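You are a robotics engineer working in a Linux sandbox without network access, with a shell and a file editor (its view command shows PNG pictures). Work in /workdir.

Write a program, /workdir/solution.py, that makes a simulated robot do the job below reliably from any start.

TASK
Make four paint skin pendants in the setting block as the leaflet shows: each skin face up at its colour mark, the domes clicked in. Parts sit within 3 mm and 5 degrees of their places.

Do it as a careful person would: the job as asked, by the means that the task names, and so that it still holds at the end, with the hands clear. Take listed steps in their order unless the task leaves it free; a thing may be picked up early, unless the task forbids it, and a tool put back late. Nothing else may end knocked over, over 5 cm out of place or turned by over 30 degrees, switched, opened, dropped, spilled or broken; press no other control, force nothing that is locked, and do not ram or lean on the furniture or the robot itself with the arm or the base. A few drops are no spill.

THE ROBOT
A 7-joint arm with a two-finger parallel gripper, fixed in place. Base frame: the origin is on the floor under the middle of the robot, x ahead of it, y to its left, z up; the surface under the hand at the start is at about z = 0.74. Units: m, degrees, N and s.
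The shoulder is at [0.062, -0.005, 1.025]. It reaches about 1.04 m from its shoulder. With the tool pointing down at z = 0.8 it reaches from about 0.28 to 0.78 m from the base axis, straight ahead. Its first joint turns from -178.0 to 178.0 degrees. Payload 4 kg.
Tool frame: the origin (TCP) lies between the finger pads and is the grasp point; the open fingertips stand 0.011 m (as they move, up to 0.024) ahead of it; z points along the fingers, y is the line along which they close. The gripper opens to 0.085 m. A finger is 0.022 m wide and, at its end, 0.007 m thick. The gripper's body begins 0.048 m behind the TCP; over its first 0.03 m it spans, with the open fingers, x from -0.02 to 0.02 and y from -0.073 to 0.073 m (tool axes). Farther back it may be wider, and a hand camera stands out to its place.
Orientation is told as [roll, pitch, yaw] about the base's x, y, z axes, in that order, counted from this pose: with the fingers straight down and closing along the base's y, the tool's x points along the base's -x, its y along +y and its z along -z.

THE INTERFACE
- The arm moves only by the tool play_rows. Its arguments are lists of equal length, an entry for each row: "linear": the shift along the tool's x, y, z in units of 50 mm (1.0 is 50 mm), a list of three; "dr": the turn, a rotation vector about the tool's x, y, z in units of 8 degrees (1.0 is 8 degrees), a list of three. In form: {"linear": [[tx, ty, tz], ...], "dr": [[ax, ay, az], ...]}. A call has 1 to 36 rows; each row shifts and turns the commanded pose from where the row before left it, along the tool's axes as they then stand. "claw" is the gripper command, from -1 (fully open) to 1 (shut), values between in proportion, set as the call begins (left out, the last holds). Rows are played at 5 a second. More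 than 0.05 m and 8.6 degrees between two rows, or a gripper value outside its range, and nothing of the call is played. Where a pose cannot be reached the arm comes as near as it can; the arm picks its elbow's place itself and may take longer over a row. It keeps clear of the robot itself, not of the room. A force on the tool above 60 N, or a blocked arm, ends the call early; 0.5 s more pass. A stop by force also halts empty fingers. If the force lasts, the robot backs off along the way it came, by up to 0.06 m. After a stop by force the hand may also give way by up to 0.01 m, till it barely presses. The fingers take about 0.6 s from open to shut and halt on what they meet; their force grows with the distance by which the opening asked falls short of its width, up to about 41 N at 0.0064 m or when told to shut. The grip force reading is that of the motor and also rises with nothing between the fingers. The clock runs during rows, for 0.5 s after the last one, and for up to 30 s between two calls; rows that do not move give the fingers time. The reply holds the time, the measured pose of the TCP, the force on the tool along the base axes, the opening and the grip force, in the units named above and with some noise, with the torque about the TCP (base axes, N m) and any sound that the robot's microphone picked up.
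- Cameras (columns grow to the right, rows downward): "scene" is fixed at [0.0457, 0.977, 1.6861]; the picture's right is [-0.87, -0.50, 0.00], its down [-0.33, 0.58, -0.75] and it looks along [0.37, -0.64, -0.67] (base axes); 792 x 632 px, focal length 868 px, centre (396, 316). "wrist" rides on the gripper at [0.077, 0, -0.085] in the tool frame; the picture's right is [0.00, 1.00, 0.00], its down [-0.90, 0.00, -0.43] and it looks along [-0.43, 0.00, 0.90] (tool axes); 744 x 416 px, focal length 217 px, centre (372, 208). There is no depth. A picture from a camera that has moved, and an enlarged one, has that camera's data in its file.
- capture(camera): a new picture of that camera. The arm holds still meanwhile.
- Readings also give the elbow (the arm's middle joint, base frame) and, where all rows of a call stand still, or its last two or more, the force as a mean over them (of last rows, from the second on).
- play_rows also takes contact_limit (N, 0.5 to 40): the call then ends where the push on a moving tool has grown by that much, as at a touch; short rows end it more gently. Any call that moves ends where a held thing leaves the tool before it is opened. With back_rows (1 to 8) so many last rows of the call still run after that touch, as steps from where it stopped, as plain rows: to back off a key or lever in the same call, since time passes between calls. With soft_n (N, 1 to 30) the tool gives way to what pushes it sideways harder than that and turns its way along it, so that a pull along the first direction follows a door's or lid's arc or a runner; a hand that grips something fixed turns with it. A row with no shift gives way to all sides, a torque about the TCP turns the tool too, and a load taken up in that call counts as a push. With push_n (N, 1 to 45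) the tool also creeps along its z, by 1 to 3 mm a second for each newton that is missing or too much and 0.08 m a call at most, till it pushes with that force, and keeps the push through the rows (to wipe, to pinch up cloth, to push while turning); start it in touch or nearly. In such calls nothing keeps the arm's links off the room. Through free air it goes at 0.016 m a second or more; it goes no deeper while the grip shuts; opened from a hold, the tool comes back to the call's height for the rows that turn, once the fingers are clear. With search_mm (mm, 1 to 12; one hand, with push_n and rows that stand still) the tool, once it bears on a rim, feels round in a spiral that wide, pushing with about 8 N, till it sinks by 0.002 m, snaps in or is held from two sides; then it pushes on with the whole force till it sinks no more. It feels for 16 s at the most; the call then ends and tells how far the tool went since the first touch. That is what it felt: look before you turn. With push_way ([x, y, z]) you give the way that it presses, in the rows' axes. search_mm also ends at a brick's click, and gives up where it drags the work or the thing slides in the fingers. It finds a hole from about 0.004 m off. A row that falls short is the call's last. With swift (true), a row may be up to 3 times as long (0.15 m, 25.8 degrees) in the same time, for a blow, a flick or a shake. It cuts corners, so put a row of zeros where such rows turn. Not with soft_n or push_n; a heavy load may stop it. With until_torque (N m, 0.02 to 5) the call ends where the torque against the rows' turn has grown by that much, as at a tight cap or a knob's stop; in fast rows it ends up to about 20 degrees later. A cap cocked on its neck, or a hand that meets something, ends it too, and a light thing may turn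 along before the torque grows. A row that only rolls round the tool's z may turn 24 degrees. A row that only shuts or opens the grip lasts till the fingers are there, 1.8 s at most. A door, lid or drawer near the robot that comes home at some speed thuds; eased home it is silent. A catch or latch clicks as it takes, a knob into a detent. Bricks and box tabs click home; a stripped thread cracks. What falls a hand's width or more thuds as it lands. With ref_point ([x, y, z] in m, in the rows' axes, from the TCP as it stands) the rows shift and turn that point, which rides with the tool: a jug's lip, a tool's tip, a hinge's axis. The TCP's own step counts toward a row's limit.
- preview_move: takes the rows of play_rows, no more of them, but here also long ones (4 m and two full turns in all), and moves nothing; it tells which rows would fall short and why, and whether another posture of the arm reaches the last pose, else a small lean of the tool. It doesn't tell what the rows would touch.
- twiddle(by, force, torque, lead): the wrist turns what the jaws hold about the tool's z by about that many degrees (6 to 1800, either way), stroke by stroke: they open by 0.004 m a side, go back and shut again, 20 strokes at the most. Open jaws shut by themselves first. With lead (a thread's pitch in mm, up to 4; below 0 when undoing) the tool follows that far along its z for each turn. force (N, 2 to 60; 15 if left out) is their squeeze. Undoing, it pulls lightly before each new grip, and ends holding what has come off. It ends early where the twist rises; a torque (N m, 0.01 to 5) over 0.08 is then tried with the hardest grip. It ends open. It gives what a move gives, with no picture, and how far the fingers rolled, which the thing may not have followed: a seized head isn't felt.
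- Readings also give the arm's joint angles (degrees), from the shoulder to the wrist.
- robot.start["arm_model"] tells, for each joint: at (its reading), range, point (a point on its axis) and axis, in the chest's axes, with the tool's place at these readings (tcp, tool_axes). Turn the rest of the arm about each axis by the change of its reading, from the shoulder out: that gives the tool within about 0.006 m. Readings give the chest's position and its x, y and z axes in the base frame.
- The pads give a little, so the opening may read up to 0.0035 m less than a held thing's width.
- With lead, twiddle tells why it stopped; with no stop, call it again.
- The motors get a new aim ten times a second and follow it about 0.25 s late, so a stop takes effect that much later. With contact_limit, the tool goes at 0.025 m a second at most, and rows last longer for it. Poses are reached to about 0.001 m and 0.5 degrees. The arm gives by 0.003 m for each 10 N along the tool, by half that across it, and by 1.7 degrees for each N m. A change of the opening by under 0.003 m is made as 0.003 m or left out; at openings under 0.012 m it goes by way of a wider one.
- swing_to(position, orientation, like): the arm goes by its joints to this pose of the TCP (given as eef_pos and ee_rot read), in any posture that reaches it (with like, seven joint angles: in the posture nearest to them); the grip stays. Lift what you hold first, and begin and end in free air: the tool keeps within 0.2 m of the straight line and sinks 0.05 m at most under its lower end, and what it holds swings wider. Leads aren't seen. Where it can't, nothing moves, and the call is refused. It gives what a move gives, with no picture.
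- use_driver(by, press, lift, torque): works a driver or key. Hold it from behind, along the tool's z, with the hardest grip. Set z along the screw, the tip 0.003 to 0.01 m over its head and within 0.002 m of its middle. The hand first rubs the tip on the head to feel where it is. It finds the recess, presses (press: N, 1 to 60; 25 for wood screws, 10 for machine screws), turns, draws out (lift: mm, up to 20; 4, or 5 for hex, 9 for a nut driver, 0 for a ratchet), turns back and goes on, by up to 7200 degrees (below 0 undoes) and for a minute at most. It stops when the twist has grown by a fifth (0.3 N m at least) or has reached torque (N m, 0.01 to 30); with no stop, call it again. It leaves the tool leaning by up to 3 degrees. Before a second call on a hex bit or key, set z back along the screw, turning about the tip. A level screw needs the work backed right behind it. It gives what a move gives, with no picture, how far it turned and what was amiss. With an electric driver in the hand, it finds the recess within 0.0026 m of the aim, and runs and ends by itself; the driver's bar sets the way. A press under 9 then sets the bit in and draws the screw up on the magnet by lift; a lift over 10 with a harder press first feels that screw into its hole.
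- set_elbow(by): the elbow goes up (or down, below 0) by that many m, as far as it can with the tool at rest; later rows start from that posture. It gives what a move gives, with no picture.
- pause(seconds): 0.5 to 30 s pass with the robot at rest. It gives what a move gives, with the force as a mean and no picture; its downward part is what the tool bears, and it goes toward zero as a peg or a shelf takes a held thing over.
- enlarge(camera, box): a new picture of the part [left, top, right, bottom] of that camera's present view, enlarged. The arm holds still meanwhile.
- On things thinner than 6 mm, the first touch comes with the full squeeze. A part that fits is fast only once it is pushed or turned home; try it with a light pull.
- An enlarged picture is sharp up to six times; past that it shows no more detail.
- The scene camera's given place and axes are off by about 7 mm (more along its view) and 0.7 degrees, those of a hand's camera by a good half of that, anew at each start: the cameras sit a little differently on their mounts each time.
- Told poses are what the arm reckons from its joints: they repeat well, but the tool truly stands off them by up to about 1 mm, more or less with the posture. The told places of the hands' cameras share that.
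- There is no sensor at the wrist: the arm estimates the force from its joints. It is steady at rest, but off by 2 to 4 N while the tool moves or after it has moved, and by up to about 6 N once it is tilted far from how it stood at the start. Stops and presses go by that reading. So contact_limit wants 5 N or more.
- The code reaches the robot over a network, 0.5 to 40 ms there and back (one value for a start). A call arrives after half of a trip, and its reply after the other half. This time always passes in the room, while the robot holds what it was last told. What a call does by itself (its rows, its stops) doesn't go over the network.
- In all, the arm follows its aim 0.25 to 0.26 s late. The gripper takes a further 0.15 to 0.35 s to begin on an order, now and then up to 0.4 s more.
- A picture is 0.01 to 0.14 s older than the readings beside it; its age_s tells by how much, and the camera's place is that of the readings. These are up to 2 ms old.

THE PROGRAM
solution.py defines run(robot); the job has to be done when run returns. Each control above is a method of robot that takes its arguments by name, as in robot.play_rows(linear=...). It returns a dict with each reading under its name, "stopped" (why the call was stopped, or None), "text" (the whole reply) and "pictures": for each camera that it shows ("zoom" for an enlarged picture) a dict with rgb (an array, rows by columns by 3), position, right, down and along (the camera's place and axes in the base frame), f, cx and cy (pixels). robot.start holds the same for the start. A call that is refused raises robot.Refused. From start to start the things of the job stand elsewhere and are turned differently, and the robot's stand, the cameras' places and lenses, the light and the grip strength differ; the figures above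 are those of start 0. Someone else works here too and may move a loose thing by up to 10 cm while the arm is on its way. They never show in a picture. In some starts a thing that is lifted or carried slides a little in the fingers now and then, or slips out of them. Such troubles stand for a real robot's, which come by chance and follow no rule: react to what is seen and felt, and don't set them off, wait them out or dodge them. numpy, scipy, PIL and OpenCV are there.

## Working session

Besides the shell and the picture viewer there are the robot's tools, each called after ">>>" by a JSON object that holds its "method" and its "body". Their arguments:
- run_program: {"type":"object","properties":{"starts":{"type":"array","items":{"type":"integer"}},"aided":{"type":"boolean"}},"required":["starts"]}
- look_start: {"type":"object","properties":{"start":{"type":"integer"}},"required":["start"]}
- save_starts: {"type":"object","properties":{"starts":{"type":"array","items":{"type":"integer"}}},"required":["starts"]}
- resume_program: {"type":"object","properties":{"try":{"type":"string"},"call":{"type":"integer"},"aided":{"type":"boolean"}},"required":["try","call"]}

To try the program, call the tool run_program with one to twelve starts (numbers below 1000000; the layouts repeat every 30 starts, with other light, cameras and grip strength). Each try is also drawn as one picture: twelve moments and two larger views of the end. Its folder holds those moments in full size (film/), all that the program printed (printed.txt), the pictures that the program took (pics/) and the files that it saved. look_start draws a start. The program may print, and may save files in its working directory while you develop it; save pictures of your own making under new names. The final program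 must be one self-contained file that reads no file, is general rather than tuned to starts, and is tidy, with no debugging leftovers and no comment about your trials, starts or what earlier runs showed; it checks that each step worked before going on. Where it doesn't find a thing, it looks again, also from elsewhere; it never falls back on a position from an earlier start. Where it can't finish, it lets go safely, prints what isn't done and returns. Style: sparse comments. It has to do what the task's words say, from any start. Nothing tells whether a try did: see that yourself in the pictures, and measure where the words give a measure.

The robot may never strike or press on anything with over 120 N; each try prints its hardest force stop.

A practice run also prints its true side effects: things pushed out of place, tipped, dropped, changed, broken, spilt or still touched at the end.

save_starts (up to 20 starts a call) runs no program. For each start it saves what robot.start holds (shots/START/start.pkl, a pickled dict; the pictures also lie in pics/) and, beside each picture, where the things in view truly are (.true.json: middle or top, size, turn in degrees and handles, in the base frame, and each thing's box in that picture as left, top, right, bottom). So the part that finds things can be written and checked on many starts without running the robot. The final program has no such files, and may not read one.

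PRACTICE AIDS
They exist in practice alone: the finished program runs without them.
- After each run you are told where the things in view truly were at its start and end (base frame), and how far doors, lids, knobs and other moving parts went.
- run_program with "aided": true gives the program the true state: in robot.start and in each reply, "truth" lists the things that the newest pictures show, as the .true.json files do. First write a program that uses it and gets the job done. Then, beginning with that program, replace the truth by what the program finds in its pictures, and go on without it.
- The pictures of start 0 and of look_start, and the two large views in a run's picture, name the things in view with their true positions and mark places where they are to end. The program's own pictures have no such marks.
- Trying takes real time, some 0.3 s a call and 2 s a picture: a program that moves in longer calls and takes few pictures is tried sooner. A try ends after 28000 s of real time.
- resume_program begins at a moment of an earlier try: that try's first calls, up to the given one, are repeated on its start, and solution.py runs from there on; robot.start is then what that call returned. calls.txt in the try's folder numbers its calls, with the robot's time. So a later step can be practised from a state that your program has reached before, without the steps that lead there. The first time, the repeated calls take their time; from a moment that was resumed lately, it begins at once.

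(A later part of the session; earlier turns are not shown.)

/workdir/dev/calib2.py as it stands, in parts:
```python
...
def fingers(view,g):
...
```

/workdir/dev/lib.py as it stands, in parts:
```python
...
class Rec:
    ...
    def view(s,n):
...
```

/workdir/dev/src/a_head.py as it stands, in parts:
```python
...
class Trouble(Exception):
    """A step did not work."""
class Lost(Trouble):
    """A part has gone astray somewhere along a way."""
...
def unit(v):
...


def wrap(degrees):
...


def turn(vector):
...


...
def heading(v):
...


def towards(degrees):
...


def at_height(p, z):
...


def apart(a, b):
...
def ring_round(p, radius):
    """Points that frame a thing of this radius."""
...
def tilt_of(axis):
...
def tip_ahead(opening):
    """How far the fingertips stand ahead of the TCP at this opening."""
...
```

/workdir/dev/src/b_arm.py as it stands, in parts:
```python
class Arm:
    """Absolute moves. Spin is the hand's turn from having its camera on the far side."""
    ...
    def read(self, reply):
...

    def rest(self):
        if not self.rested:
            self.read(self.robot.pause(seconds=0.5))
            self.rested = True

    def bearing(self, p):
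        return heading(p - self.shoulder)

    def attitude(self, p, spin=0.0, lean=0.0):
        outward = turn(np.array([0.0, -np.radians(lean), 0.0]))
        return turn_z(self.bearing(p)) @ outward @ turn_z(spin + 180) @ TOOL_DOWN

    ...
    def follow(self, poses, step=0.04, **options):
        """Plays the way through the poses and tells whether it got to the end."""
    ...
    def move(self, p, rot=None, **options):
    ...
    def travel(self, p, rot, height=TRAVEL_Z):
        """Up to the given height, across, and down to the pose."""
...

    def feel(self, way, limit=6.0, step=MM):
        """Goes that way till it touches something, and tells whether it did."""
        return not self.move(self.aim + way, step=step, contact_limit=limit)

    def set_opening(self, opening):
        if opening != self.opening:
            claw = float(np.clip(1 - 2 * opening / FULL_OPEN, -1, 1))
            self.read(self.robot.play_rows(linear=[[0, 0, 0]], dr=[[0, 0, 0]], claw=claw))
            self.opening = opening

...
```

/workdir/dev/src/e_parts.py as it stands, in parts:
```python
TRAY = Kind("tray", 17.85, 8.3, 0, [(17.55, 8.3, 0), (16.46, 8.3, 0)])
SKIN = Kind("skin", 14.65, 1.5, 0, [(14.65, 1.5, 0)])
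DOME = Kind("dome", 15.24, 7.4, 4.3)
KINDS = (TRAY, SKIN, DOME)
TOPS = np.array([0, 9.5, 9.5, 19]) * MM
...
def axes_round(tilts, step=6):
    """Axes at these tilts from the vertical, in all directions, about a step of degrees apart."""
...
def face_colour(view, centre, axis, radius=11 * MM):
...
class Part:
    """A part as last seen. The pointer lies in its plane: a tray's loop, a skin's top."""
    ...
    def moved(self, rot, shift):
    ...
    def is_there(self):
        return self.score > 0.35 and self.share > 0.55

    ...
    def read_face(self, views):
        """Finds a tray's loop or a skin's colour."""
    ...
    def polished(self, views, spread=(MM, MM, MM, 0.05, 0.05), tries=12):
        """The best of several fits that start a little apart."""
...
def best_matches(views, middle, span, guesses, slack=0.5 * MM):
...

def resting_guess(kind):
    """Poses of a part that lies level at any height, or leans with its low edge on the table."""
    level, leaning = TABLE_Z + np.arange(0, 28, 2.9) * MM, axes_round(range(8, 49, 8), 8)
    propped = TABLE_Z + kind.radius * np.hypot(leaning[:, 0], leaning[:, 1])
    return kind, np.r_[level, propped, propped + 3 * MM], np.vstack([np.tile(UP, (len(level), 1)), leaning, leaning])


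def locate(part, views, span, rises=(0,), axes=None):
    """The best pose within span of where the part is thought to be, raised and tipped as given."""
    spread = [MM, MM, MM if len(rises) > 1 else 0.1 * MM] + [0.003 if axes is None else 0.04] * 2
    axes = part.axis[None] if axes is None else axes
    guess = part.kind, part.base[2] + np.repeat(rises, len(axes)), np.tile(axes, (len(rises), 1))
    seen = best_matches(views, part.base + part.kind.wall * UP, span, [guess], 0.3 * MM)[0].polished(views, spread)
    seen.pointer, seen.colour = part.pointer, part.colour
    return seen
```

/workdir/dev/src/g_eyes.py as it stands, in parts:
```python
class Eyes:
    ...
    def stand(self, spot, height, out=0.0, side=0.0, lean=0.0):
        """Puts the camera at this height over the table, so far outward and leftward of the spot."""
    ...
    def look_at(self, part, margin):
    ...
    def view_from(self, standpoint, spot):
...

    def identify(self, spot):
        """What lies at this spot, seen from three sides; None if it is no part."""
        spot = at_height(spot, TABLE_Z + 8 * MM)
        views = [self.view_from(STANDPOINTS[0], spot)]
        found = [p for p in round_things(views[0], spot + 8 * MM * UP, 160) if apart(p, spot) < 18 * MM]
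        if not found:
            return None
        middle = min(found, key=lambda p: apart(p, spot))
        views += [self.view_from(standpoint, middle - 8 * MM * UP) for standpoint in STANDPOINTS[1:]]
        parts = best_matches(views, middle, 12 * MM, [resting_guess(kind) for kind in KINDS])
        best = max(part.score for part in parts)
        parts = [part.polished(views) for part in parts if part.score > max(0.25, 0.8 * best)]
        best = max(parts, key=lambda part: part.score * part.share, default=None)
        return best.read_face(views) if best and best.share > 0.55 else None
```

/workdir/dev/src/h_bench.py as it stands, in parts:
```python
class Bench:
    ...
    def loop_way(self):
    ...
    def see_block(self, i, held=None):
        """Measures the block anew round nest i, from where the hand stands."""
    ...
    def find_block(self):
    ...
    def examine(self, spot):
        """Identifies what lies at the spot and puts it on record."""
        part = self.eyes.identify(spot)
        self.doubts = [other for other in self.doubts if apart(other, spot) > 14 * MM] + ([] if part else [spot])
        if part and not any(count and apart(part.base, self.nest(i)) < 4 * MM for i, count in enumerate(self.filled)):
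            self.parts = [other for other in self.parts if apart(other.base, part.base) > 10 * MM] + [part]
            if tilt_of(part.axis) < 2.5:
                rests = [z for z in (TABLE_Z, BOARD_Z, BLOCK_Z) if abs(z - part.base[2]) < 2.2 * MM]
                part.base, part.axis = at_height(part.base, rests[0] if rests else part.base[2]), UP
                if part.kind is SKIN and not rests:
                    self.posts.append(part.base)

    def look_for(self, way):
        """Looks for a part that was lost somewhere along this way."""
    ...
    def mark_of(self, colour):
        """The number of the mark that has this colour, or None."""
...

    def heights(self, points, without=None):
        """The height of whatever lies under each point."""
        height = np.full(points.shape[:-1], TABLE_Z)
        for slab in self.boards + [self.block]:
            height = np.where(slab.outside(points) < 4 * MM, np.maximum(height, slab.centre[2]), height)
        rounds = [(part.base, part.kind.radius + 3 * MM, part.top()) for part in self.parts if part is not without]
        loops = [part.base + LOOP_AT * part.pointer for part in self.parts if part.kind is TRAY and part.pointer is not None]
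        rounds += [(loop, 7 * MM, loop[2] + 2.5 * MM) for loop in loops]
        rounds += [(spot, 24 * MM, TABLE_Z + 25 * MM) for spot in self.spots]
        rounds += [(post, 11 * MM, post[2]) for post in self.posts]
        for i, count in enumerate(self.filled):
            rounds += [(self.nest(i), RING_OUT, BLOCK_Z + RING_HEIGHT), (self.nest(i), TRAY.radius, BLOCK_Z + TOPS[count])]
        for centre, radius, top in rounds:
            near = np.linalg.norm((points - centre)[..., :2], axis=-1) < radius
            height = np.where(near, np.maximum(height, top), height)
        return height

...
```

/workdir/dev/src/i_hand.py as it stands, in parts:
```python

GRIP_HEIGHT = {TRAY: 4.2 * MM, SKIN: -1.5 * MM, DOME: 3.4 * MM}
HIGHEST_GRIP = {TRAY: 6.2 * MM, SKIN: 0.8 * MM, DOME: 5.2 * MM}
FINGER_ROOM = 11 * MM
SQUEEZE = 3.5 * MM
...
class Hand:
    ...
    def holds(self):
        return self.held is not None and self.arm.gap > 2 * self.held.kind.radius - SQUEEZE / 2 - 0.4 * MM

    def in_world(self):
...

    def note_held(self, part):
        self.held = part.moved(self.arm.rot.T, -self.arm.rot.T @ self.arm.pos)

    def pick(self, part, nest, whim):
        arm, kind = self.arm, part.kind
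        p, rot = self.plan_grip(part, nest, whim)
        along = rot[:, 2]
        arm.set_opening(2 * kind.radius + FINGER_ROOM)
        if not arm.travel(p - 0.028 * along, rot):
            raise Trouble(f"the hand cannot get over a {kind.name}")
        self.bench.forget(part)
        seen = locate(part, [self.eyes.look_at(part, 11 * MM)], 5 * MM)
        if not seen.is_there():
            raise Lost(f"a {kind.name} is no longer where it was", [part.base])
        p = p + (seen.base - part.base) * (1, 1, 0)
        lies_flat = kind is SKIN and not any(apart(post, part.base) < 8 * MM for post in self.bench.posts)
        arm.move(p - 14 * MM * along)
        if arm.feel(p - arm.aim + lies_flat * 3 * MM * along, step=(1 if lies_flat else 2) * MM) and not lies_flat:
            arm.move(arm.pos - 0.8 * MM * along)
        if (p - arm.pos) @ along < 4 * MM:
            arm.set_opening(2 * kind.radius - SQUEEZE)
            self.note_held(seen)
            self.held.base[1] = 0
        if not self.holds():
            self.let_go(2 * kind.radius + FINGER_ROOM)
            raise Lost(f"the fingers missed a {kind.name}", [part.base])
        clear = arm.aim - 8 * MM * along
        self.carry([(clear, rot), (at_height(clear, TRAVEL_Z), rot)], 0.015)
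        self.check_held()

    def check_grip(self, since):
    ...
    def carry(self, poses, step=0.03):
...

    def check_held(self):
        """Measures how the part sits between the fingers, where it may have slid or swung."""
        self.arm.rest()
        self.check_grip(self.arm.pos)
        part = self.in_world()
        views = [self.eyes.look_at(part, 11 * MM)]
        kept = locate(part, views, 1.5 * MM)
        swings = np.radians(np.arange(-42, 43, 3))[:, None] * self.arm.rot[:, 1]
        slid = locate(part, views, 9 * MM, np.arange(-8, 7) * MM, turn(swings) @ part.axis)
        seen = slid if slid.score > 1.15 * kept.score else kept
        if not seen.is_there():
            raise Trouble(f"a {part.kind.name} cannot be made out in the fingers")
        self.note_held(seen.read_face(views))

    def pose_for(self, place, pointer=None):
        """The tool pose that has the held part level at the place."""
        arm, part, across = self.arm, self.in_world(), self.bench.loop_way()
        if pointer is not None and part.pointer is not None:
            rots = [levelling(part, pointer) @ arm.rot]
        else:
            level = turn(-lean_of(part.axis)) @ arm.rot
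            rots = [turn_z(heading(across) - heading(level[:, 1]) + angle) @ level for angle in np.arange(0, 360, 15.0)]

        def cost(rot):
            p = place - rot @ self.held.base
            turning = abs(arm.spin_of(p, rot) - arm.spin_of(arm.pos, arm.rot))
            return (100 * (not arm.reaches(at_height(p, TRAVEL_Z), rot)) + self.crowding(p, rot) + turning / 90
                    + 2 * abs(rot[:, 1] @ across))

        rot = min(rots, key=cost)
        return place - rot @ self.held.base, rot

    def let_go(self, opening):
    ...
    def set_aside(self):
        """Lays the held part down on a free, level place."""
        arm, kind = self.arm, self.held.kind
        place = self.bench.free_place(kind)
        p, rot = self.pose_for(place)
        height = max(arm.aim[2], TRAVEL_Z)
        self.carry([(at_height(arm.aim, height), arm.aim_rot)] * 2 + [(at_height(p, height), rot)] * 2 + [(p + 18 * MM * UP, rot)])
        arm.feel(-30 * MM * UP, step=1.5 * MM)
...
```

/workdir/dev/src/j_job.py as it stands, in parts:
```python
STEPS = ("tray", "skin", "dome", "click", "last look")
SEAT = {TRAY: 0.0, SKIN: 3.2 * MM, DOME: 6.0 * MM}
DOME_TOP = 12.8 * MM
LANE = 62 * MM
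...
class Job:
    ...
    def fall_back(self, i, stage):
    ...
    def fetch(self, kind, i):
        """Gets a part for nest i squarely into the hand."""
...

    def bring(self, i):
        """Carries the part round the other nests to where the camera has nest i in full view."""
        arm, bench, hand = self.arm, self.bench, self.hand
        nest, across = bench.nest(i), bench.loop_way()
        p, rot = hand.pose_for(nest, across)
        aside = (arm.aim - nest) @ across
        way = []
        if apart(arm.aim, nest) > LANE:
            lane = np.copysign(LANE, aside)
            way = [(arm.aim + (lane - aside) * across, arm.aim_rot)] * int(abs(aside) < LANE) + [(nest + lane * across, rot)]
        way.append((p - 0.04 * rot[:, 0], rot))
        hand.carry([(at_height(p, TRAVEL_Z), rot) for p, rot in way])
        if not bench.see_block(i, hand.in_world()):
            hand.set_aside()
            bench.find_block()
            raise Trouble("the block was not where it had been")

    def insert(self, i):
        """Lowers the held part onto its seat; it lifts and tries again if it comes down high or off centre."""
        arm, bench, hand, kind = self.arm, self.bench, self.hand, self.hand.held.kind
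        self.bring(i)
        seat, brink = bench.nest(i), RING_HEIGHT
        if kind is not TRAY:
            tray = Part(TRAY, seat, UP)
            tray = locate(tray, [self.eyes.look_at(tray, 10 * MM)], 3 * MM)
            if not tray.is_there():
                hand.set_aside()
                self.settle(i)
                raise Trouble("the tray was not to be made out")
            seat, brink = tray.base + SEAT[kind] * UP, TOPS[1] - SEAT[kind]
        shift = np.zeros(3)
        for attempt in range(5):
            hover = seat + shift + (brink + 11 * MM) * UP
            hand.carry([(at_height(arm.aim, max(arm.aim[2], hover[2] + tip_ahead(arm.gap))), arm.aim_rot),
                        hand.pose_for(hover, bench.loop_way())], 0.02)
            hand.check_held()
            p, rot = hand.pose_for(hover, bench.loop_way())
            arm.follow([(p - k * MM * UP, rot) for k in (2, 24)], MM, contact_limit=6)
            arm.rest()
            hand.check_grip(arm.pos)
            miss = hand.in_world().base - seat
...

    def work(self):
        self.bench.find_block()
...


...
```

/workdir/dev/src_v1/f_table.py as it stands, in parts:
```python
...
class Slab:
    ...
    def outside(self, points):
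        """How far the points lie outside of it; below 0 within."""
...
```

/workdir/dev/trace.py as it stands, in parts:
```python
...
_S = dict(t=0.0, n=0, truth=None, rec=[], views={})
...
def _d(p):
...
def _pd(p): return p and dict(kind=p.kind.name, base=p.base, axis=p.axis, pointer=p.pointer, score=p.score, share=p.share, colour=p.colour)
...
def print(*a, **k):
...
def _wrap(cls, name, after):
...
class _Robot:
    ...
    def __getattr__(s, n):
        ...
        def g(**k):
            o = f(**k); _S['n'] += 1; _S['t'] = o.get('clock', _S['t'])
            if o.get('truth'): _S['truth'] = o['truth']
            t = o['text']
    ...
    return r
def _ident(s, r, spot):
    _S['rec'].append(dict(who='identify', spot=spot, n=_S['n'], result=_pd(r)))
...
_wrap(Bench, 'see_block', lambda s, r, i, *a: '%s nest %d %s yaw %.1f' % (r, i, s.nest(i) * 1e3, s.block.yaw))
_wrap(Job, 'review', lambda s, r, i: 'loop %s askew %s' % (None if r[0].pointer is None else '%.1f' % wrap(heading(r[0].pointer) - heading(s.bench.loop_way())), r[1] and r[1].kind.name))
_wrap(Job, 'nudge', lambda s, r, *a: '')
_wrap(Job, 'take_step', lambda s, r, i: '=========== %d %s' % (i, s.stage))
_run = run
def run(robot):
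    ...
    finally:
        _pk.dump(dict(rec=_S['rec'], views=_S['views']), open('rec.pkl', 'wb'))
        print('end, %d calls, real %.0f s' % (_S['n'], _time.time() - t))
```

```bash
cd /workdir/runs; awk '$1>605 && $1<631' 013_start38/trace.txt | cut -c1-150; awk '$1>820 && $1<826' 013_start38/trace.txt | cut -c1-250; awk '$1>1390 && $1<1404' 013_start0/trace.txt | cut -c1-250;  awk '$1>560 && $1<600' 013_start53/trace.txt | cut -c1-150; cat /workdir/runs/014_start38/printed.txt | head -0; cat /workdir/start0/*.txt 2>/dev/null | head -5
```

```text
 605.4 #539 nudge 
 605.4 #539 >>> Pendant 1, skin: a part stays askew.
 605.4 #539 take_step =========== 0 [1, 1, 1, 1]
 609.8 #543 see_block True nest 0 [563.4 278.9 764.3] yaw -64.5
 616.0 #552   review tray [563.5 279.9 764.7] tilt 0.4 sc 0.59 sh 0.77  d [0.  0.9 0.4] dt 0.4
 616.0 #552   review skin [561.  279.8 768.3] tilt 12.7 sc 0.52 sh 0.64 hue 0 0.00 d [-2.5 -0.1  0.4] dt 12.7
 616.0 #552 review loop 2.6 askew skin
 629.7 #559 nudge 
 820.6 #736   check_held skin [549.8  -3.1 802.8] tilt 0.3 sc 0.56 sh 0.89 hue 141 0.38 d [-0.3  0.2  0. ] dt 0.2
 820.6 #736   check_held skin [550.   -3.3 803.5] tilt 2.8 sc 0.60 sh 0.93 hue 141 0.38 d [-0.   0.   0.7] dt 2.7
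 820.6 #736 check_held base [-0.6 -0.1 23.3] axis [-0.3  0.2] gap 28.9 
 824.1 #739 see_block True nest 3 [638.4 122.1 764.3] yaw -64.5
 824.1 #740   insert tray [637.8 121.1 764.4] tilt 0.1 sc 0.75 sh 0.87  d [-0.6 -0.9  0.1] dt 0.1
 824.7 #741    ! stopped in row 1: the held thing left the tool; the commanded pose is now the measured one  [602.5 107.2 826.4] [0.8, -1.7, 1.2] 0.0255
 824.7 #741 >>> Pendant 4, skin: a skin slipped from the fingers.
1390.4 #1215 nudge 
1390.4 #1215 >>> Pendant 3, dome: a part stays askew.
1390.4 #1215 take_step =========== 2 [2, 2, 2, 2]
1390.4 #1215 plan_grip dome lean 14 slant 16 spin 11 h 3.4
1395.6 #1219   pick dome [ 677.  -127.8  746.4] tilt 29.9 sc 0.84 sh 0.86  d [-0.6 -0.1  0.1] dt 0.1
1402.1 #1225   check_held dome [ 679.4 -125.8  799.2] tilt 29.9 sc 0.73 sh 0.95  d [0.5 0.2 0.1] dt 0.0
1402.1 #1225   check_held dome [ 678.9 -125.8  798.8] tilt 24.6 sc 0.77 sh 0.85  d [-0.   0.1 -0.4] dt 5.4
1402.1 #1225 check_held base [ 1.3 -0.2 31. ] axis [16.   0.1] gap 29.6 
1402.1 #1225 free_place [ 637.5 -132.4  748.7]
1403.4 #1226    ! stopped in row 4: the held thing left the tool; the commanded pose is now the measured one  [ 681.8 -125.2  830. ] [-0.8, 0.7, 1.1] 0.0269
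1403.4 #1226 >>> Pendant 4, dome: a dome slipped from the fingers.
 560.1 #483    ! stopped in row 12:  [591.1 191.  789.7] [1.2, 1.5, -0.1] 0.0289
 561.1 #484 let_go at [584.7 217.8 787.3] spin 81 lean 50.9
 570.1 #490 see_block True nest 2 [583.7 218.2 764.2] yaw -167.4
 576.7 #499   review tray [583.1 219.  763.7] tilt 0.2 sc 0.59 sh 0.81  d [-0.7  0.8 -0.4] dt 0.2
 576.7 #499 review loop -6.4 askew tray
 576.7 #499 plan_grip tray lean 0 slant 0 spin -75 h 4.2
 582.7 #503   pick tray [582.9 219.6 763.7] tilt 0.3 sc 0.60 sh 0.86 ptr -83.7 d [-0.2  0.5 -0. ] dt 0.0
 589.0 #509   check_held tray [583.1 219.9 796.9] tilt 0.2 sc 0.53 sh 0.82 ptr -83.7 d [ 0.3 -0.4 -0. ] dt 0.3
 589.0 #509   check_held tray [588.  214.1 803.8] tilt 12.8 sc 0.64 sh 0.67 ptr -83.7 d [ 5.2 -6.2  6.9] dt 12.5
 589.0 #509 check_held base [ 3.1 -0.4 20.7] axis [12.2  3.2] gap 35.2 ptr 29.8
 591.7 #512 see_block True nest 2 [584.  218.1 763.8] yaw -167.4
 594.1 #515   check_held tray [583.3 219.3 777.3] tilt 0.5 sc 0.55 sh 0.62 ptr -77.5 d [-0.8  0.7 -0. ] dt 0.3
 594.1 #515   check_held tray [584.8 217.9 778.8] tilt 10.3 sc 0.73 sh 0.71 ptr -77.5 d [ 0.7 -0.6  1.5] dt 10.2
 594.1 #515 check_held base [ 4.3 -0.4 19.4] axis [15.2 12.7] gap 35.2 
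 596.7 #516    ! stopped in row 7:   [582.4 227.7 796.3] [-0.7, -0.1, 2.0] 0.0352
 597.7 #517 >>> Pendant 3, skin: something lies in the nest.
 597.7 #517 free_place [583.2 130.4 740. ]
```

```bash
cd /workdir/runs; grep -h -B2 "not in its nest\|no longer" 013_start*/trace.txt | grep -v "see_block\|^--\|plan_grip" | cut -c1-140; grep -h "the commanded" 012_start0/printed.txt 013*/trace.txt | cut -c14-200 | sed 's/row [0-9]*/row N/; s/\[.*//' | sed 's/^[0-9 ]*//' | sort | uniq -c; grep -rh "as far al" 00*/printed.txt | head -2 | cut -c1-400; grep -h "   review tray" 013*/trace.txt | awk '{for(i=1;i<=NF;i++) if($i=="sc") printf "%s ", $(i+1)}'
```

```text
 999.4 #914   pick tray [562.7 280.1 767.2] tilt 7.8 sc 0.52 sh 0.54 ptr 30.1 d [-1.7  0.8  0. ] dt 0.1
 999.4 #914 >>> Pendant 1, dome: a tray is no longer where it was.
 626.6 #543   review tray [584.3 218.4 765. ] tilt 10.7 sc 0.38 sh 0.35  d [0.3 0.  0.9] dt 10.7
 626.6 #543 >>> Pendant 3, skin: the tray is not in its nest.
1420.4 #1198   review tray [637.5 232.6 763. ] tilt 8.2 sc 0.37 sh 0.35  d [-2.9  1.8 -1.1] dt 8.2
1420.4 #1198 >>> Pendant 2, dome: the tray is not in its nest.
3158.9 #2545   review tray [523.8 206.4 761.4] tilt 2.7 sc 0.41 sh 0.36  d [-3.7  0.9 -2.5] dt 2.7
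3158.9 #2545 >>> Pendant 4, dome: the tray is not in its nest.
     25 ! stopped in row N: the force on the tool changed by as much as was asked; the commanded pose now lies on the row's line, as far al 
      6 ! stopped in row N: the force on the tool changed by as much as was asked; the commanded pose now lies on the row's line, as far alo 
      3 ! stopped in row N: the held thing left the tool; the commanded pose is now the measured one  
move [0.42  0.    0.755] err mm [0.5 0.5 7. ] deg [ 0.1 -0.1 -0.4] F [0.2, -0.3, -0.1] gap 0.0449 0.1 q [-6.6, 36.7, -8.8, 122.5, 14.1, 21.8, -12.1] t 34.2 stopped in row 13: the force on the tool changed by as much as was asked; the commanded pose now lies on the row's line, as far along as the tool got [] 0.5s
stopped in row 13: the force on the tool changed by as much as was asked; the commanded pose now lies on the row's line, as far along as the tool got
0.78 0.79 0.77 0.77 0.75 0.74 0.74 0.75 0.75 0.65 0.67 0.66 0.63 0.64 0.64 0.66 0.71 0.76 0.75 0.76 0.76 0.77 0.76 0.76 0.76 0.77 0.76 0.71 0.72 0.80 0.82 0.80 0.79 0.58 0.58 0.57 0.58 0.59 0.59 0.59 0.59 0.59 0.59 0.58 0.51 0.52 0.81 0.81 0.79 0.78 0.79 0.77 0.59 0.38 0.79 0.79 0.73 0.70 0.69 0.69 0.37 0.79 0.68 0.41 0.81 0.74 
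```

```bash
cd /workdir/dev; cat > ed.py <<'E'
def sub(fn,a,b,cnt=1):
    s=open(fn).read(); assert a in s,(fn,a); open(fn,'w').write(s.replace(a,b,cnt))
def span(fn,a,b,new):
    s=open(fn).read(); i=s.index(a); j=len(s) if b is None else s.index(b,i+1); open(fn,'w').write(s[:i]+new+s[j:])
E
python - <<'E'
from ed import *
span('src/b_arm.py','    def rest(self)','    def bearing','''    def rest(self):
        """Lets the arm come to rest, and keeps the record of its aim from drifting."""
        if not self.rested:
            self.read(self.robot.pause(seconds=0.5))
            self.rested = True
            error = self.pos - self.aim
            self.aim = self.aim + error * (1 if np.linalg.norm(error) > 1.5 * MM else 0.4)
            if Rotation.from_matrix(self.rot.T @ self.aim_rot).magnitude() > np.radians(1):
                self.aim_rot = self.rot

''')
span('src/b_arm.py','    def feel(self','    def set_opening','''    def feel(self, way, step=MM):
        """Goes that way till it touches something, and tells whether it did."""
        start, rot = self.aim, self.aim_rot
        touched = not self.move(start + way, step=step, contact_limit=6)
        if "row's line" in self.text:
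            self.aim, self.aim_rot = start + unit(way) * (unit(way) @ (self.pos - start)), rot
        return touched

''')
span('src/e_parts.py','def resting_guess','def locate','''def resting_guess(kind, levels, floors, tilts=range(8, 49, 8)):
    """Poses of a part that lies level at one of the levels, or leans with its low edge on one of the floors."""
    axes = axes_round(tilts, 8)
    propped = np.add.outer(floors, kind.radius * np.hypot(axes[:, 0], axes[:, 1])).ravel()
    return kind, np.r_[levels, propped], np.vstack([UP] * len(levels) + [axes] * len(floors))


''')
sub('src/e_parts.py','self.score > 0.35 and self.share > 0.55','self.score > 0.33 and self.share > 0.5')
sub('src/g_eyes.py','def identify(self, spot):','def identify(self, spot, floors):')
sub('src/g_eyes.py','spot = at_height(spot, TABLE_Z + 8 * MM)','spot = at_height(spot, max(*floors, BOARD_Z))')
sub('src/g_eyes.py','''        parts = best_matches(views, middle, 12 * MM, [resting_guess(kind) for kind in KINDS])
''','''        levels, floors = np.arange(min(floors), max(floors) + 14 * MM, 2.9 * MM), np.r_[floors, min(floors) + 3 * MM]
        parts = best_matches(views, middle, 12 * MM, [resting_guess(kind, levels, floors) for kind in KINDS])
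''')
sub('src/g_eyes.py','levels, floors = np.arange(min(floors), max(floors) + 14 * MM, 2.9 * MM)','levels, floors = np.arange(min(floors), spot[2] + 14 * MM, 2.9 * MM)')
sub('src/h_bench.py','part = self.eyes.identify(spot)','part = self.eyes.identify(spot, np.unique(np.r_[TABLE_Z, self.floor(ring_round(spot, 15 * MM))]))')
span('src/h_bench.py','    def heights','        rounds = [(part.base','''    def floor(self, points):
        """The height of the table, board or block under each point."""
        height = np.full(points.shape[:-1], TABLE_Z)
        for slab in self.boards + [self.block]:
            height = np.where(slab.outside(points) < 4 * MM, np.maximum(height, slab.centre[2]), height)
        return height

    def heights(self, points, without=None):
        """The height of whatever lies under each point, but for one part."""
        height = self.floor(points)
''')
sub('src/h_bench.py','''            rounds += [(self.nest(i), RING_OUT, BLOCK_Z + RING_HEIGHT), (self.nest(i), TRAY.radius, BLOCK_Z + TOPS[count])]
''','''            rounds.append((self.nest(i), RING_OUT, BLOCK_Z + RING_HEIGHT))
            if not (without and without.kind is TRAY and apart(without.base, self.nest(i)) < 5 * MM):
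                rounds.append((self.nest(i), TRAY.radius + MM, BLOCK_Z + TOPS[count]))
''')
sub('src/i_hand.py','SKIN: -1.5 * MM','SKIN: -2 * MM')
sub('src/i_hand.py','self.arm.gap > 2 * self.held.kind.radius - SQUEEZE / 2 - 0.4 * MM','abs(self.arm.gap - 2 * self.held.kind.radius) < 0.65 * SQUEEZE')
span('src/i_hand.py','    def note_held','    def pick','''    def in_tool(self, part):
        return part.moved(self.arm.rot.T, -self.arm.rot.T @ self.arm.pos)

''')
sub('src/i_hand.py','self.note_held(seen)\n','self.held = self.in_tool(seen)\n')
span('src/i_hand.py','    def check_held','    def pose_for','''    def check_held(self):
        """Measures how the part sits between the fingers. A slide counts once it shows against two backgrounds."""
        arm, earlier = self.arm, []
        for _ in range(4):
            arm.rest()
            self.check_grip(arm.pos)
            part = self.in_world()
            views = [self.eyes.look_at(part, 11 * MM)]
            kept = locate(part, views, 1.5 * MM)
            swings = turn(np.radians(np.arange(-42, 43, 3))[:, None] * arm.rot[:, 1])
            slid = locate(part, views, 8 * MM, np.arange(-7, 5) * MM, swings @ part.axis)
            seen = slid if slid.score > 1.15 * kept.score else kept
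            held = self.in_tool(seen.read_face(views))
            if seen.is_there() and (seen is kept or any(np.linalg.norm(held.base - base) < 1.5 * MM for base in earlier)):
                self.held = held
                return
            earlier.append(held.base)
            self.carry([(arm.aim + 12 * MM * (UP + arm.aim_rot[:, 1]), arm.aim_rot)])
        raise Trouble(f"a {part.kind.name} cannot be made out in the fingers")

''')
span('src/i_hand.py','        self.carry([(at_height(arm.aim, height), arm.aim_rot)] * 2','        self.let_go(2 * kind.radius + FINGER_ROOM)\n        self.bench.examine','''        since = arm.pos
        arm.follow([(at_height(arm.aim, height), arm.aim_rot), (at_height(p, height), rot), (p + 18 * MM * UP, rot)], 0.03)
        self.check_grip(since)
        arm.feel((p[2] - 12 * MM - arm.aim[2]) * UP, 1.5 * MM)
''')
span('src/j_job.py','    def bring','    def work','''    def bring(self, i):
        """Carries the part round the other nests to where the camera has nest i in full view. Gives its seat."""
        arm, bench, hand, kind = self.arm, self.bench, self.hand, self.hand.held.kind
        nest, across = bench.nest(i), bench.loop_way()
        p, rot = hand.pose_for(nest, across)
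        way = [(arm.aim, arm.aim_rot)]
        if apart(arm.aim, nest) > LANE:
            aside = (arm.aim - nest) @ across
            lane = np.copysign(LANE, aside)
            way = [(arm.aim + (lane - aside) * across, arm.aim_rot)] * int(abs(aside) < LANE) + [(nest + lane * across, rot)]
        hand.carry([(at_height(p, TRAVEL_Z), rot) for p, rot in way + [(p - 0.04 * rot[:, 0], rot)]])
        if not bench.see_block(i, hand.in_world()):
            hand.set_aside()
            bench.find_block()
            raise Trouble("the block was not where it had been")
        tray = Part(TRAY, bench.nest(i), UP)
        if kind is not TRAY:
            tray = locate(tray, [self.eyes.look_at(tray, 10 * MM)], 3 * MM)
            if not tray.is_there():
                hand.set_aside()
                self.settle(i)
                raise Trouble("the tray was not to be made out")
        hand.check_held()
        return tray.base + SEAT[kind] * UP

    def insert(self, i):
        """Lowers the held part onto its seat; it lifts and tries again if it comes down high or off centre."""
        arm, bench, hand, kind = self.arm, self.bench, self.hand, self.hand.held.kind
        brink = RING_HEIGHT if kind is TRAY else TOPS[1] - SEAT[kind]
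        seat, shift = self.bring(i), np.zeros(3)
        for attempt in range(6):
            p, rot = hand.pose_for(seat + shift + (brink + 4 * MM) * UP, bench.loop_way())
            if apart(arm.aim, p) > 5 * MM:
                hand.carry([(p + 10 * MM * UP, rot)], 0.02)
            else:
                hand.carry([(p, rot)])
            arm.feel(p - 13 * MM * UP - at_height(p, arm.aim[2]))
            arm.rest()
            hand.check_grip(arm.pos)
            miss = hand.in_world().base - seat
            centred = np.hypot(*miss[:2]) < 0.7 * MM
            if (centred if kind is SKIN else miss[2] < 0.6 * brink) or attempt == 5:
                break
            if kind is TRAY and miss[2] > brink + 4 * MM:
                bench.spots.append(seat)
                raise Trouble("something lies in the nest")
            shift = 0.7 * MM * towards(137.0 * attempt) if centred else shift - 0.5 * at_height(miss, 0)
            if attempt % 2 and kind is not SKIN:
                seat, shift = self.bring(i), np.zeros(3)
        hand.let_go(2 * kind.radius + 7 * MM)

    def review(self, i):
        """Looks at nest i from three sides. Gives its tray and the pictures."""
        bench, eyes = self.bench, self.eyes
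        eyes.stand(bench.nest(i), *STANDPOINTS[0])
        if not bench.see_block(i):
            bench.find_block()
        views = [eyes.view_from(standpoint, bench.nest(i)) for standpoint in STANDPOINTS]
        tray = locate(Part(TRAY, bench.nest(i), UP), views, 9 * MM, np.arange(3) * 1.5 * MM, axes_round((0, 5, 10)))
        if not tray.is_there():
            self.fall_back(i, 0)
            raise Lost("the tray is not in its nest", [bench.nest(i)])
        return tray.read_face(views), views

    def askew(self, kind, tray, views):
        """The skin or dome if it has caught on the tray's rim."""
        seat = tray.base + SEAT[kind] * UP
        guess = resting_guess(kind, [seat[2], tray.base[2] + TOPS[1]], [seat[2]], (6, 12, 18))
        part = best_matches(views, tray.base + TOPS[1] * UP, 16 * MM, [guess], 0.3 * MM)[0].polished(views)
        off = apart(part.base, seat) > 3 * MM or (tilt_of(part.axis) > 5 and part.base[2] > seat[2] + MM)
        return part.read_face(views) if off and part.is_there() else None

    def drag(self, skin, tray):
        """Draws a skin off the rim into its tray with the shut fingertips."""
        arm = self.arm
        p = skin.base + tip_ahead(0) * UP
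        arm.set_opening(0)
        arm.travel(p + 12 * MM * UP, arm.attitude(p))
        arm.feel(-16 * MM * UP)
        arm.move(at_height(tray.base, arm.aim[2]), step=MM, push_n=5)
        arm.rest()
        arm.move(at_height(arm.aim, TRAVEL_Z), step=0.01)

    def settle(self, i):
        """Checks the tray and the skin in nest i, and puts right what sits askew."""
        bench = self.bench
        for attempt in range(4):
            tray, views = self.review(i)
            nest, count = bench.nest(i), bench.filled[i]
            skin = count == 2 and self.askew(SKIN, tray, views)
            if skin and bench.mark_of(skin.colour) == i:
                self.drag(skin, tray)
                continue
            colour = min((face_colour(view, tray.base + TRAY.wall * UP, UP, 8 * MM) for view in views), key=abs)
            if count > 1 and bench.mark_of(colour) != i:
                self.fall_back(i, 1)
                raise Lost("the skin is not in its tray", [nest])
            turned = 180 if tray.pointer is None else abs(wrap(heading(tray.pointer) - heading(bench.loop_way())))
            if turned < (2.5 if count == 1 else 4) and apart(tray.base, nest) < 2.2 * MM and tilt_of(tray.axis) < 2.6:
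                return
            if count == 1:
                self.fall_back(i, 0)
                bench.parts.append(tray)
                raise Trouble("the tray sits askew")
            self.hand.pick(tray, nest, attempt)
            self.insert(i)
        raise Trouble("a part stays askew")

    def set_part(self, i):
        kind = KINDS[self.stage[i]]
        if self.bench.filled[i] == self.stage[i]:
            self.fetch(kind, i)
            try:
                self.insert(i)
            except Lost as lost:
                if apart(lost.way[-1], self.bench.nest(i)) > 20 * MM:
                    raise
            self.bench.filled[i] += 1
        if kind is not DOME:
            self.settle(i)

    def click(self, i):
        """Feels whether the dome lies in its tray, and presses it with the shut fingers till it snaps in."""
        arm, bench = self.arm, self.bench
        nest = bench.nest(i)
        touch = nest + (SEAT[DOME] + DOME_TOP + tip_ahead(0)) * UP
        arm.set_opening(0)
        arm.travel(touch + 10 * MM * UP, arm.aim_rot if apart(arm.aim, nest) < 10 * MM else arm.attitude(nest))
        arm.rest()
        touched, clicked = arm.feel(-14 * MM * UP), False
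        seated = touched and arm.pos[2] < touch[2] + (2 + self.failures[i, 3]) * MM
        while seated and not clicked and arm.force[2] < 35 and arm.aim[2] > touch[2] - 18 * MM:
            arm.move(arm.aim - 2 * MM * UP)
            clicked = "heard" in arm.text
        arm.follow([(touch + 8 * MM * UP, arm.aim_rot)], 0.005)
        arm.move(at_height(arm.aim, TRAVEL_Z))
        if clicked:
            return
        dome = self.askew(DOME, *self.review(i))
        if dome:
            self.fall_back(i, 2)
            bench.parts.append(dome)
            raise Trouble("the dome sits askew")
        if not touched:
            self.fall_back(i, 2)
            raise Lost("the dome is not in its tray", [nest])
        raise Trouble("the dome did not click")

    def take_step(self, i):
        stage = self.stage[i]
        try:
            (self.set_part, self.set_part, self.set_part, self.click, self.settle)[stage](i)
            self.stage[i] += 1
        except Trouble as trouble:
            print(f"Pendant {i + 1}, {STEPS[stage]}: {trouble}.")
            self.failures[i, stage] += 1
            self.recover(trouble)

    def recover(self, trouble):
        """Empties the hand, and looks for what has gone astray."""
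        try:
            if self.hand.held:
                self.hand.set_aside()
        except Lost as lost:
            trouble = lost
        if isinstance(trouble, Lost):
            self.bench.look_for(trouble.way)

''')
sub('src/j_job.py','''            if apart(arm.aim, p) > 5 * MM:
                hand.carry([(p + 10 * MM * UP, rot)], 0.02)
            else:
                hand.carry([(p, rot)])
            arm.feel(p - 13 * MM * UP - at_height(p, arm.aim[2]))
''','''            hover = 10 * MM if apart(arm.aim, p) > 5 * MM else 0
            hand.carry([(p + hover * UP, rot)], 0.02)
            arm.feel(-(hover + 13 * MM) * UP)
''')
sub('trace.py',"def _ident(s, r, spot):","def _ident(s, r, spot, *a):")
span('trace.py',"_wrap(Job, 'review'","_wrap(Job, 'take_step'",'''_wrap(Job, 'review', lambda s, r, i: 'loop %s' % (None if r[0].pointer is None else '%.1f' % wrap(heading(r[0].pointer) - heading(s.bench.loop_way()))))
_bm = best_matches
def _askew(s, r, kind, tray, views):
    _S['rec'].append(dict(who='askew', kind=kind.name, tray=_pd(tray), views=[v.no for v in views], result=_pd(r)))
    return _d(r)
_wrap(Job, 'askew', _askew)
_wrap(Job, 'drag', lambda s, r, *a: '')
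_wrap(Job, 'bring', lambda s, r, *a: 'seat %s' % (r * 1e3))
_rest = Arm.rest
def _r(s):
    if not s.rested:
        a, ar = s.aim, s.aim_rot; _rest(s)
        _S['err'].append(np.r_[_S['n'], (s.pos - a) * 1e3, Rotation.from_matrix(s.rot @ ar.T).as_rotvec(degrees=True)])
Arm.rest = _r; _S['err'] = []
''')
sub('trace.py',"views=_S['views'])","views=_S['views'], err=_S['err'])")
sub('trace.py',"if o.get('truth'):","assert _S['n'] < 1500, 'too long'\n            if o.get('truth'):")
E
./build.sh trace.py
```

```text
1497 /workdir/solution.py
```

>>> {"method": "run_program", "body": {"starts": [0,38], "aided": true}}

```text
start 0: the program crashed; ended at 1854 s after 1500 calls; force stops 0; side effects: none; picture: runs/015_start0/film.png
truly, at the start (base frame, m): setting block middle [0.618, 0.243, 0.753], turned -179.0 degrees; pendant tray middle [0.531, 0.358, 0.752], turned -64.0 degrees; pink paint skin disc middle [0.626, 0.014, 0.76], turned -87.0 degrees; pendant tray middle [0.672, 0.351, 0.754], turned 156.0 degrees; blue paint skin disc middle [0.564, -0.051, 0.76], turned -87.0 degrees; pendant tray middle [0.658, 0.441, 0.754], turned -149.0 degrees; orange paint skin disc middle [0.629, -0.048, 0.76], turned -87.0 degrees; pendant tray middle [0.614, 0.533, 0.751], turned -108.0 degrees; green paint skin disc middle [0.561, 0.011, 0.76], turned -87.0 degrees; clear dome middle [0.567, -0.114, 0.755], turned -87.0 degrees; clear dome middle [0.593, -0.209, 0.753], turned 169.0 degrees; clear dome middle [0.632, -0.111, 0.755], turned -87.0 degrees; clear dome middle [0.682, -0.127, 0.753], turned 104.0 degrees; paint skin board middle [0.6, -0.078, 0.749], turned -87.0 degrees
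truly, at the end (base frame, m): setting block middle [0.618, 0.243, 0.753], turned -179.0 degrees; pendant tray middle [0.706, 0.233, 0.769], turned -180.0 degrees; pendant tray middle [0.648, 0.231, 0.769], turned -179.0 degrees; pendant tray middle [0.59, 0.231, 0.769], turned -179.0 degrees; pendant tray middle [0.531, 0.229, 0.769], turned -179.0 degrees; clear dome middle [0.648, 0.236, 0.776], turned -9.0 degrees; clear dome middle [0.531, 0.233, 0.776], turned -87.0 degrees; clear dome middle [0.706, 0.238, 0.776], turned 12.0 degrees; clear dome middle [0.589, 0.235, 0.776], turned 123.0 degrees; pendant tray board middle [0.608, 0.429, 0.744], turned -89.0 degrees
643 Pendant 2, click: the dome sits askew.
907 Pendant 4, last look: the skin is not in its tray.
1198 Pendant 4, skin: no skin is to be found.
1598 Pendant 4, skin: no skin is to be found.
1854 end, 1500 calls, real 708 s
Traceback (most recent call last):
  File "solution.py", line 1494, in run
    try: _run(_Robot(robot))
         ~~~~^^^^^^^^^^^^^^^
  File "solution.py", line 1397, in run
    job.work()
    ~~~~~~~~^^
  File "solution.py", line 1391, in work
    self.take_step(min(due, key=lambda i: (0, 1, 3, 2, 4)[self.stage[i]]))
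    ~~~~~~~~~~~~~~^^^^^^^^^^^^^^^^^^^^^^^^^^^^^^^^^^^^^^^^^^^^^^^^^^^^^^^^
  File "solution.py", line 1425, in g
    r = f(self, *a, **k); m = after(self, r, *a, **k)
  File "solution.py", line 1366, in take_step
    (self.set_part, self.set_part, self.set_part, self.click, self.settle)[stage](i)
    ~~~~~~~~~~~~~~~~~~~~~~~~~~~~~~~~~~~~~~~~~~~~~~~~~~~~~~~~~~~~~~~~~~~~~~~~~~~~~^^^
  File "solution.py", line 1326, in set_part
    self.fetch(kind, i)
    ~~~~~~~~~~^^^^^^^^^
  File "solution.py", line 1209, in fetch
    hand.pick(bench.find(kind, i), bench.nest(i), self.failures[i, self.stage[i]])
              ~~~~~~~~~~^^^^^^^^^
  File "solution.py", line 951, in find
    self.search_on()
    ~~~~~~~~~~~~~~^^
  File "solution.py", line 902, in search_on
    view = self.eyes.look(ring_round(middle, 0.07))
  File "solution.py", line 748, in look
    return View(arm.robot.enlarge(camera="wrist", box=box)["pictures"]["zoom"], arm.pos, arm.gap, self.mount)
                ~~~~~~~~~~~~~~~~~^^^^^^^^^^^^^^^^^^^^^^^^^
  File "solution.py", line 1435, in g
    assert _S['n'] < 1500, 'too long'
           ^^^^^^^^^^^^^^
AssertionError: too long

start 38: the program crashed; ended at 1743 s after 1500 calls; force stops 0; side effects: none; picture: runs/015_start38/film.png
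truly, at the start (base frame, m): setting block middle [0.593, 0.198, 0.753], turned -64.0 degrees; pendant tray middle [0.529, 0.371, 0.752], turned -111.0 degrees; pink paint skin disc middle [0.614, 0.005, 0.76], turned -84.0 degrees; pendant tray middle [0.564, 0.499, 0.754], turned 77.0 degrees; blue paint skin disc middle [0.557, -0.064, 0.76], turned -84.0 degrees; pendant tray middle [0.608, 0.387, 0.754], turned -43.0 degrees; orange paint skin disc middle [0.621, -0.057, 0.76], turned -84.0 degrees; pendant tray middle [0.692, 0.489, 0.75], turned -70.0 degrees; green paint skin disc middle [0.55, -0.002, 0.76], turned -84.0 degrees; clear dome middle [0.563, -0.127, 0.755], turned -84.0 degrees; clear dome middle [0.629, -0.216, 0.753], turned -171.0 degrees; clear dome middle [0.665, -0.127, 0.755], turned -149.0 degrees; clear dome middle [0.682, -0.178, 0.753], turned 86.0 degrees; pendant tray board middle [0.607, 0.447, 0.744], turned -90.0 degrees
truly, at the end (base frame, m): setting block middle [0.594, 0.198, 0.753], turned -64.0 degrees; pendant tray middle [0.568, 0.282, 0.769], turned -65.0 degrees; pendant tray middle [0.618, 0.177, 0.769], turned -65.0 degrees; pendant tray middle [0.593, 0.23, 0.769], turned -64.0 degrees; orange paint skin disc middle [0.599, -0.026, 0.75], turned -59.0 degrees; pendant tray middle [0.644, 0.125, 0.769], turned -64.0 degrees; clear dome middle [0.564, 0.28, 0.776], turned -51.0 degrees; clear dome middle [0.629, -0.216, 0.753], turned -170.0 degrees; clear dome middle [0.589, 0.228, 0.776], turned -109.0 degrees; clear dome middle [0.64, 0.123, 0.776], turned 143.0 degrees; pendant tray board middle [0.607, 0.447, 0.744], turned -90.0 degrees
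258 Pendant 3, tray: a tray slipped from the fingers.
467 Pendant 3, skin: a skin slipped from the fingers.
495 Pendant 3, skin: a skin slipped from the fingers.
524 Pendant 3, skin: the fingers missed a skin.
729 Pendant 1, last look: the skin is not in its tray.
1068 Pendant 1, skin: no skin is to be found.
1614 Pendant 1, skin: no skin is to be found.
1743 end, 1500 calls, real 677 s
Traceback (most recent call last):
  File "solution.py", line 1494, in run
    try: _run(_Robot(robot))
         ~~~~^^^^^^^^^^^^^^^
  File "solution.py", line 1397, in run
    job.work()
    ~~~~~~~~^^
  File "solution.py", line 1391, in work
    self.take_step(min(due, key=lambda i: (0, 1, 3, 2, 4)[self.stage[i]]))
    ~~~~~~~~~~~~~~^^^^^^^^^^^^^^^^^^^^^^^^^^^^^^^^^^^^^^^^^^^^^^^^^^^^^^^^
  File "solution.py", line 1425, in g
    r = f(self, *a, **k); m = after(self, r, *a, **k)
  File "solution.py", line 1366, in take_step
    (self.set_part, self.set_part, self.set_part, self.click, self.settle)[stage](i)
    ~~~~~~~~~~~~~~~~~~~~~~~~~~~~~~~~~~~~~~~~~~~~~~~~~~~~~~~~~~~~~~~~~~~~~~~~~~~~~^^^
  File "solution.py", line 1326, in set_part
    self.fetch(kind, i)
    ~~~~~~~~~~^^^^^^^^^
  File "solution.py", line 1209, in fetch
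    hand.pick(bench.find(kind, i), bench.nest(i), self.failures[i, self.stage[i]])
              ~~~~~~~~~~^^^^^^^^^
  File "solution.py", line 951, in find
    self.search_on()
    ~~~~~~~~~~~~~~^^
  File "solution.py", line 902, in search_on
    view = self.eyes.look(ring_round(middle, 0.07))
  File "solution.py", line 741, in look
    arm.rest()
    ~~~~~~~~^^
  File "solution.py", line 1487, in _r
    a, ar = s.aim, s.aim_rot; _rest(s)
                              ~~~~~^^^
  File "solution.py", line 114, in rest
    self.read(self.robot.pause(seconds=0.5))
              ~~~~~~~~~~~~~~~~^^^^^^^^^^^^^
  File "solution.py", line 1435, in g
    assert _S['n'] < 1500, 'too long'
           ^^^^^^^^^^^^^^
AssertionError: too long
```

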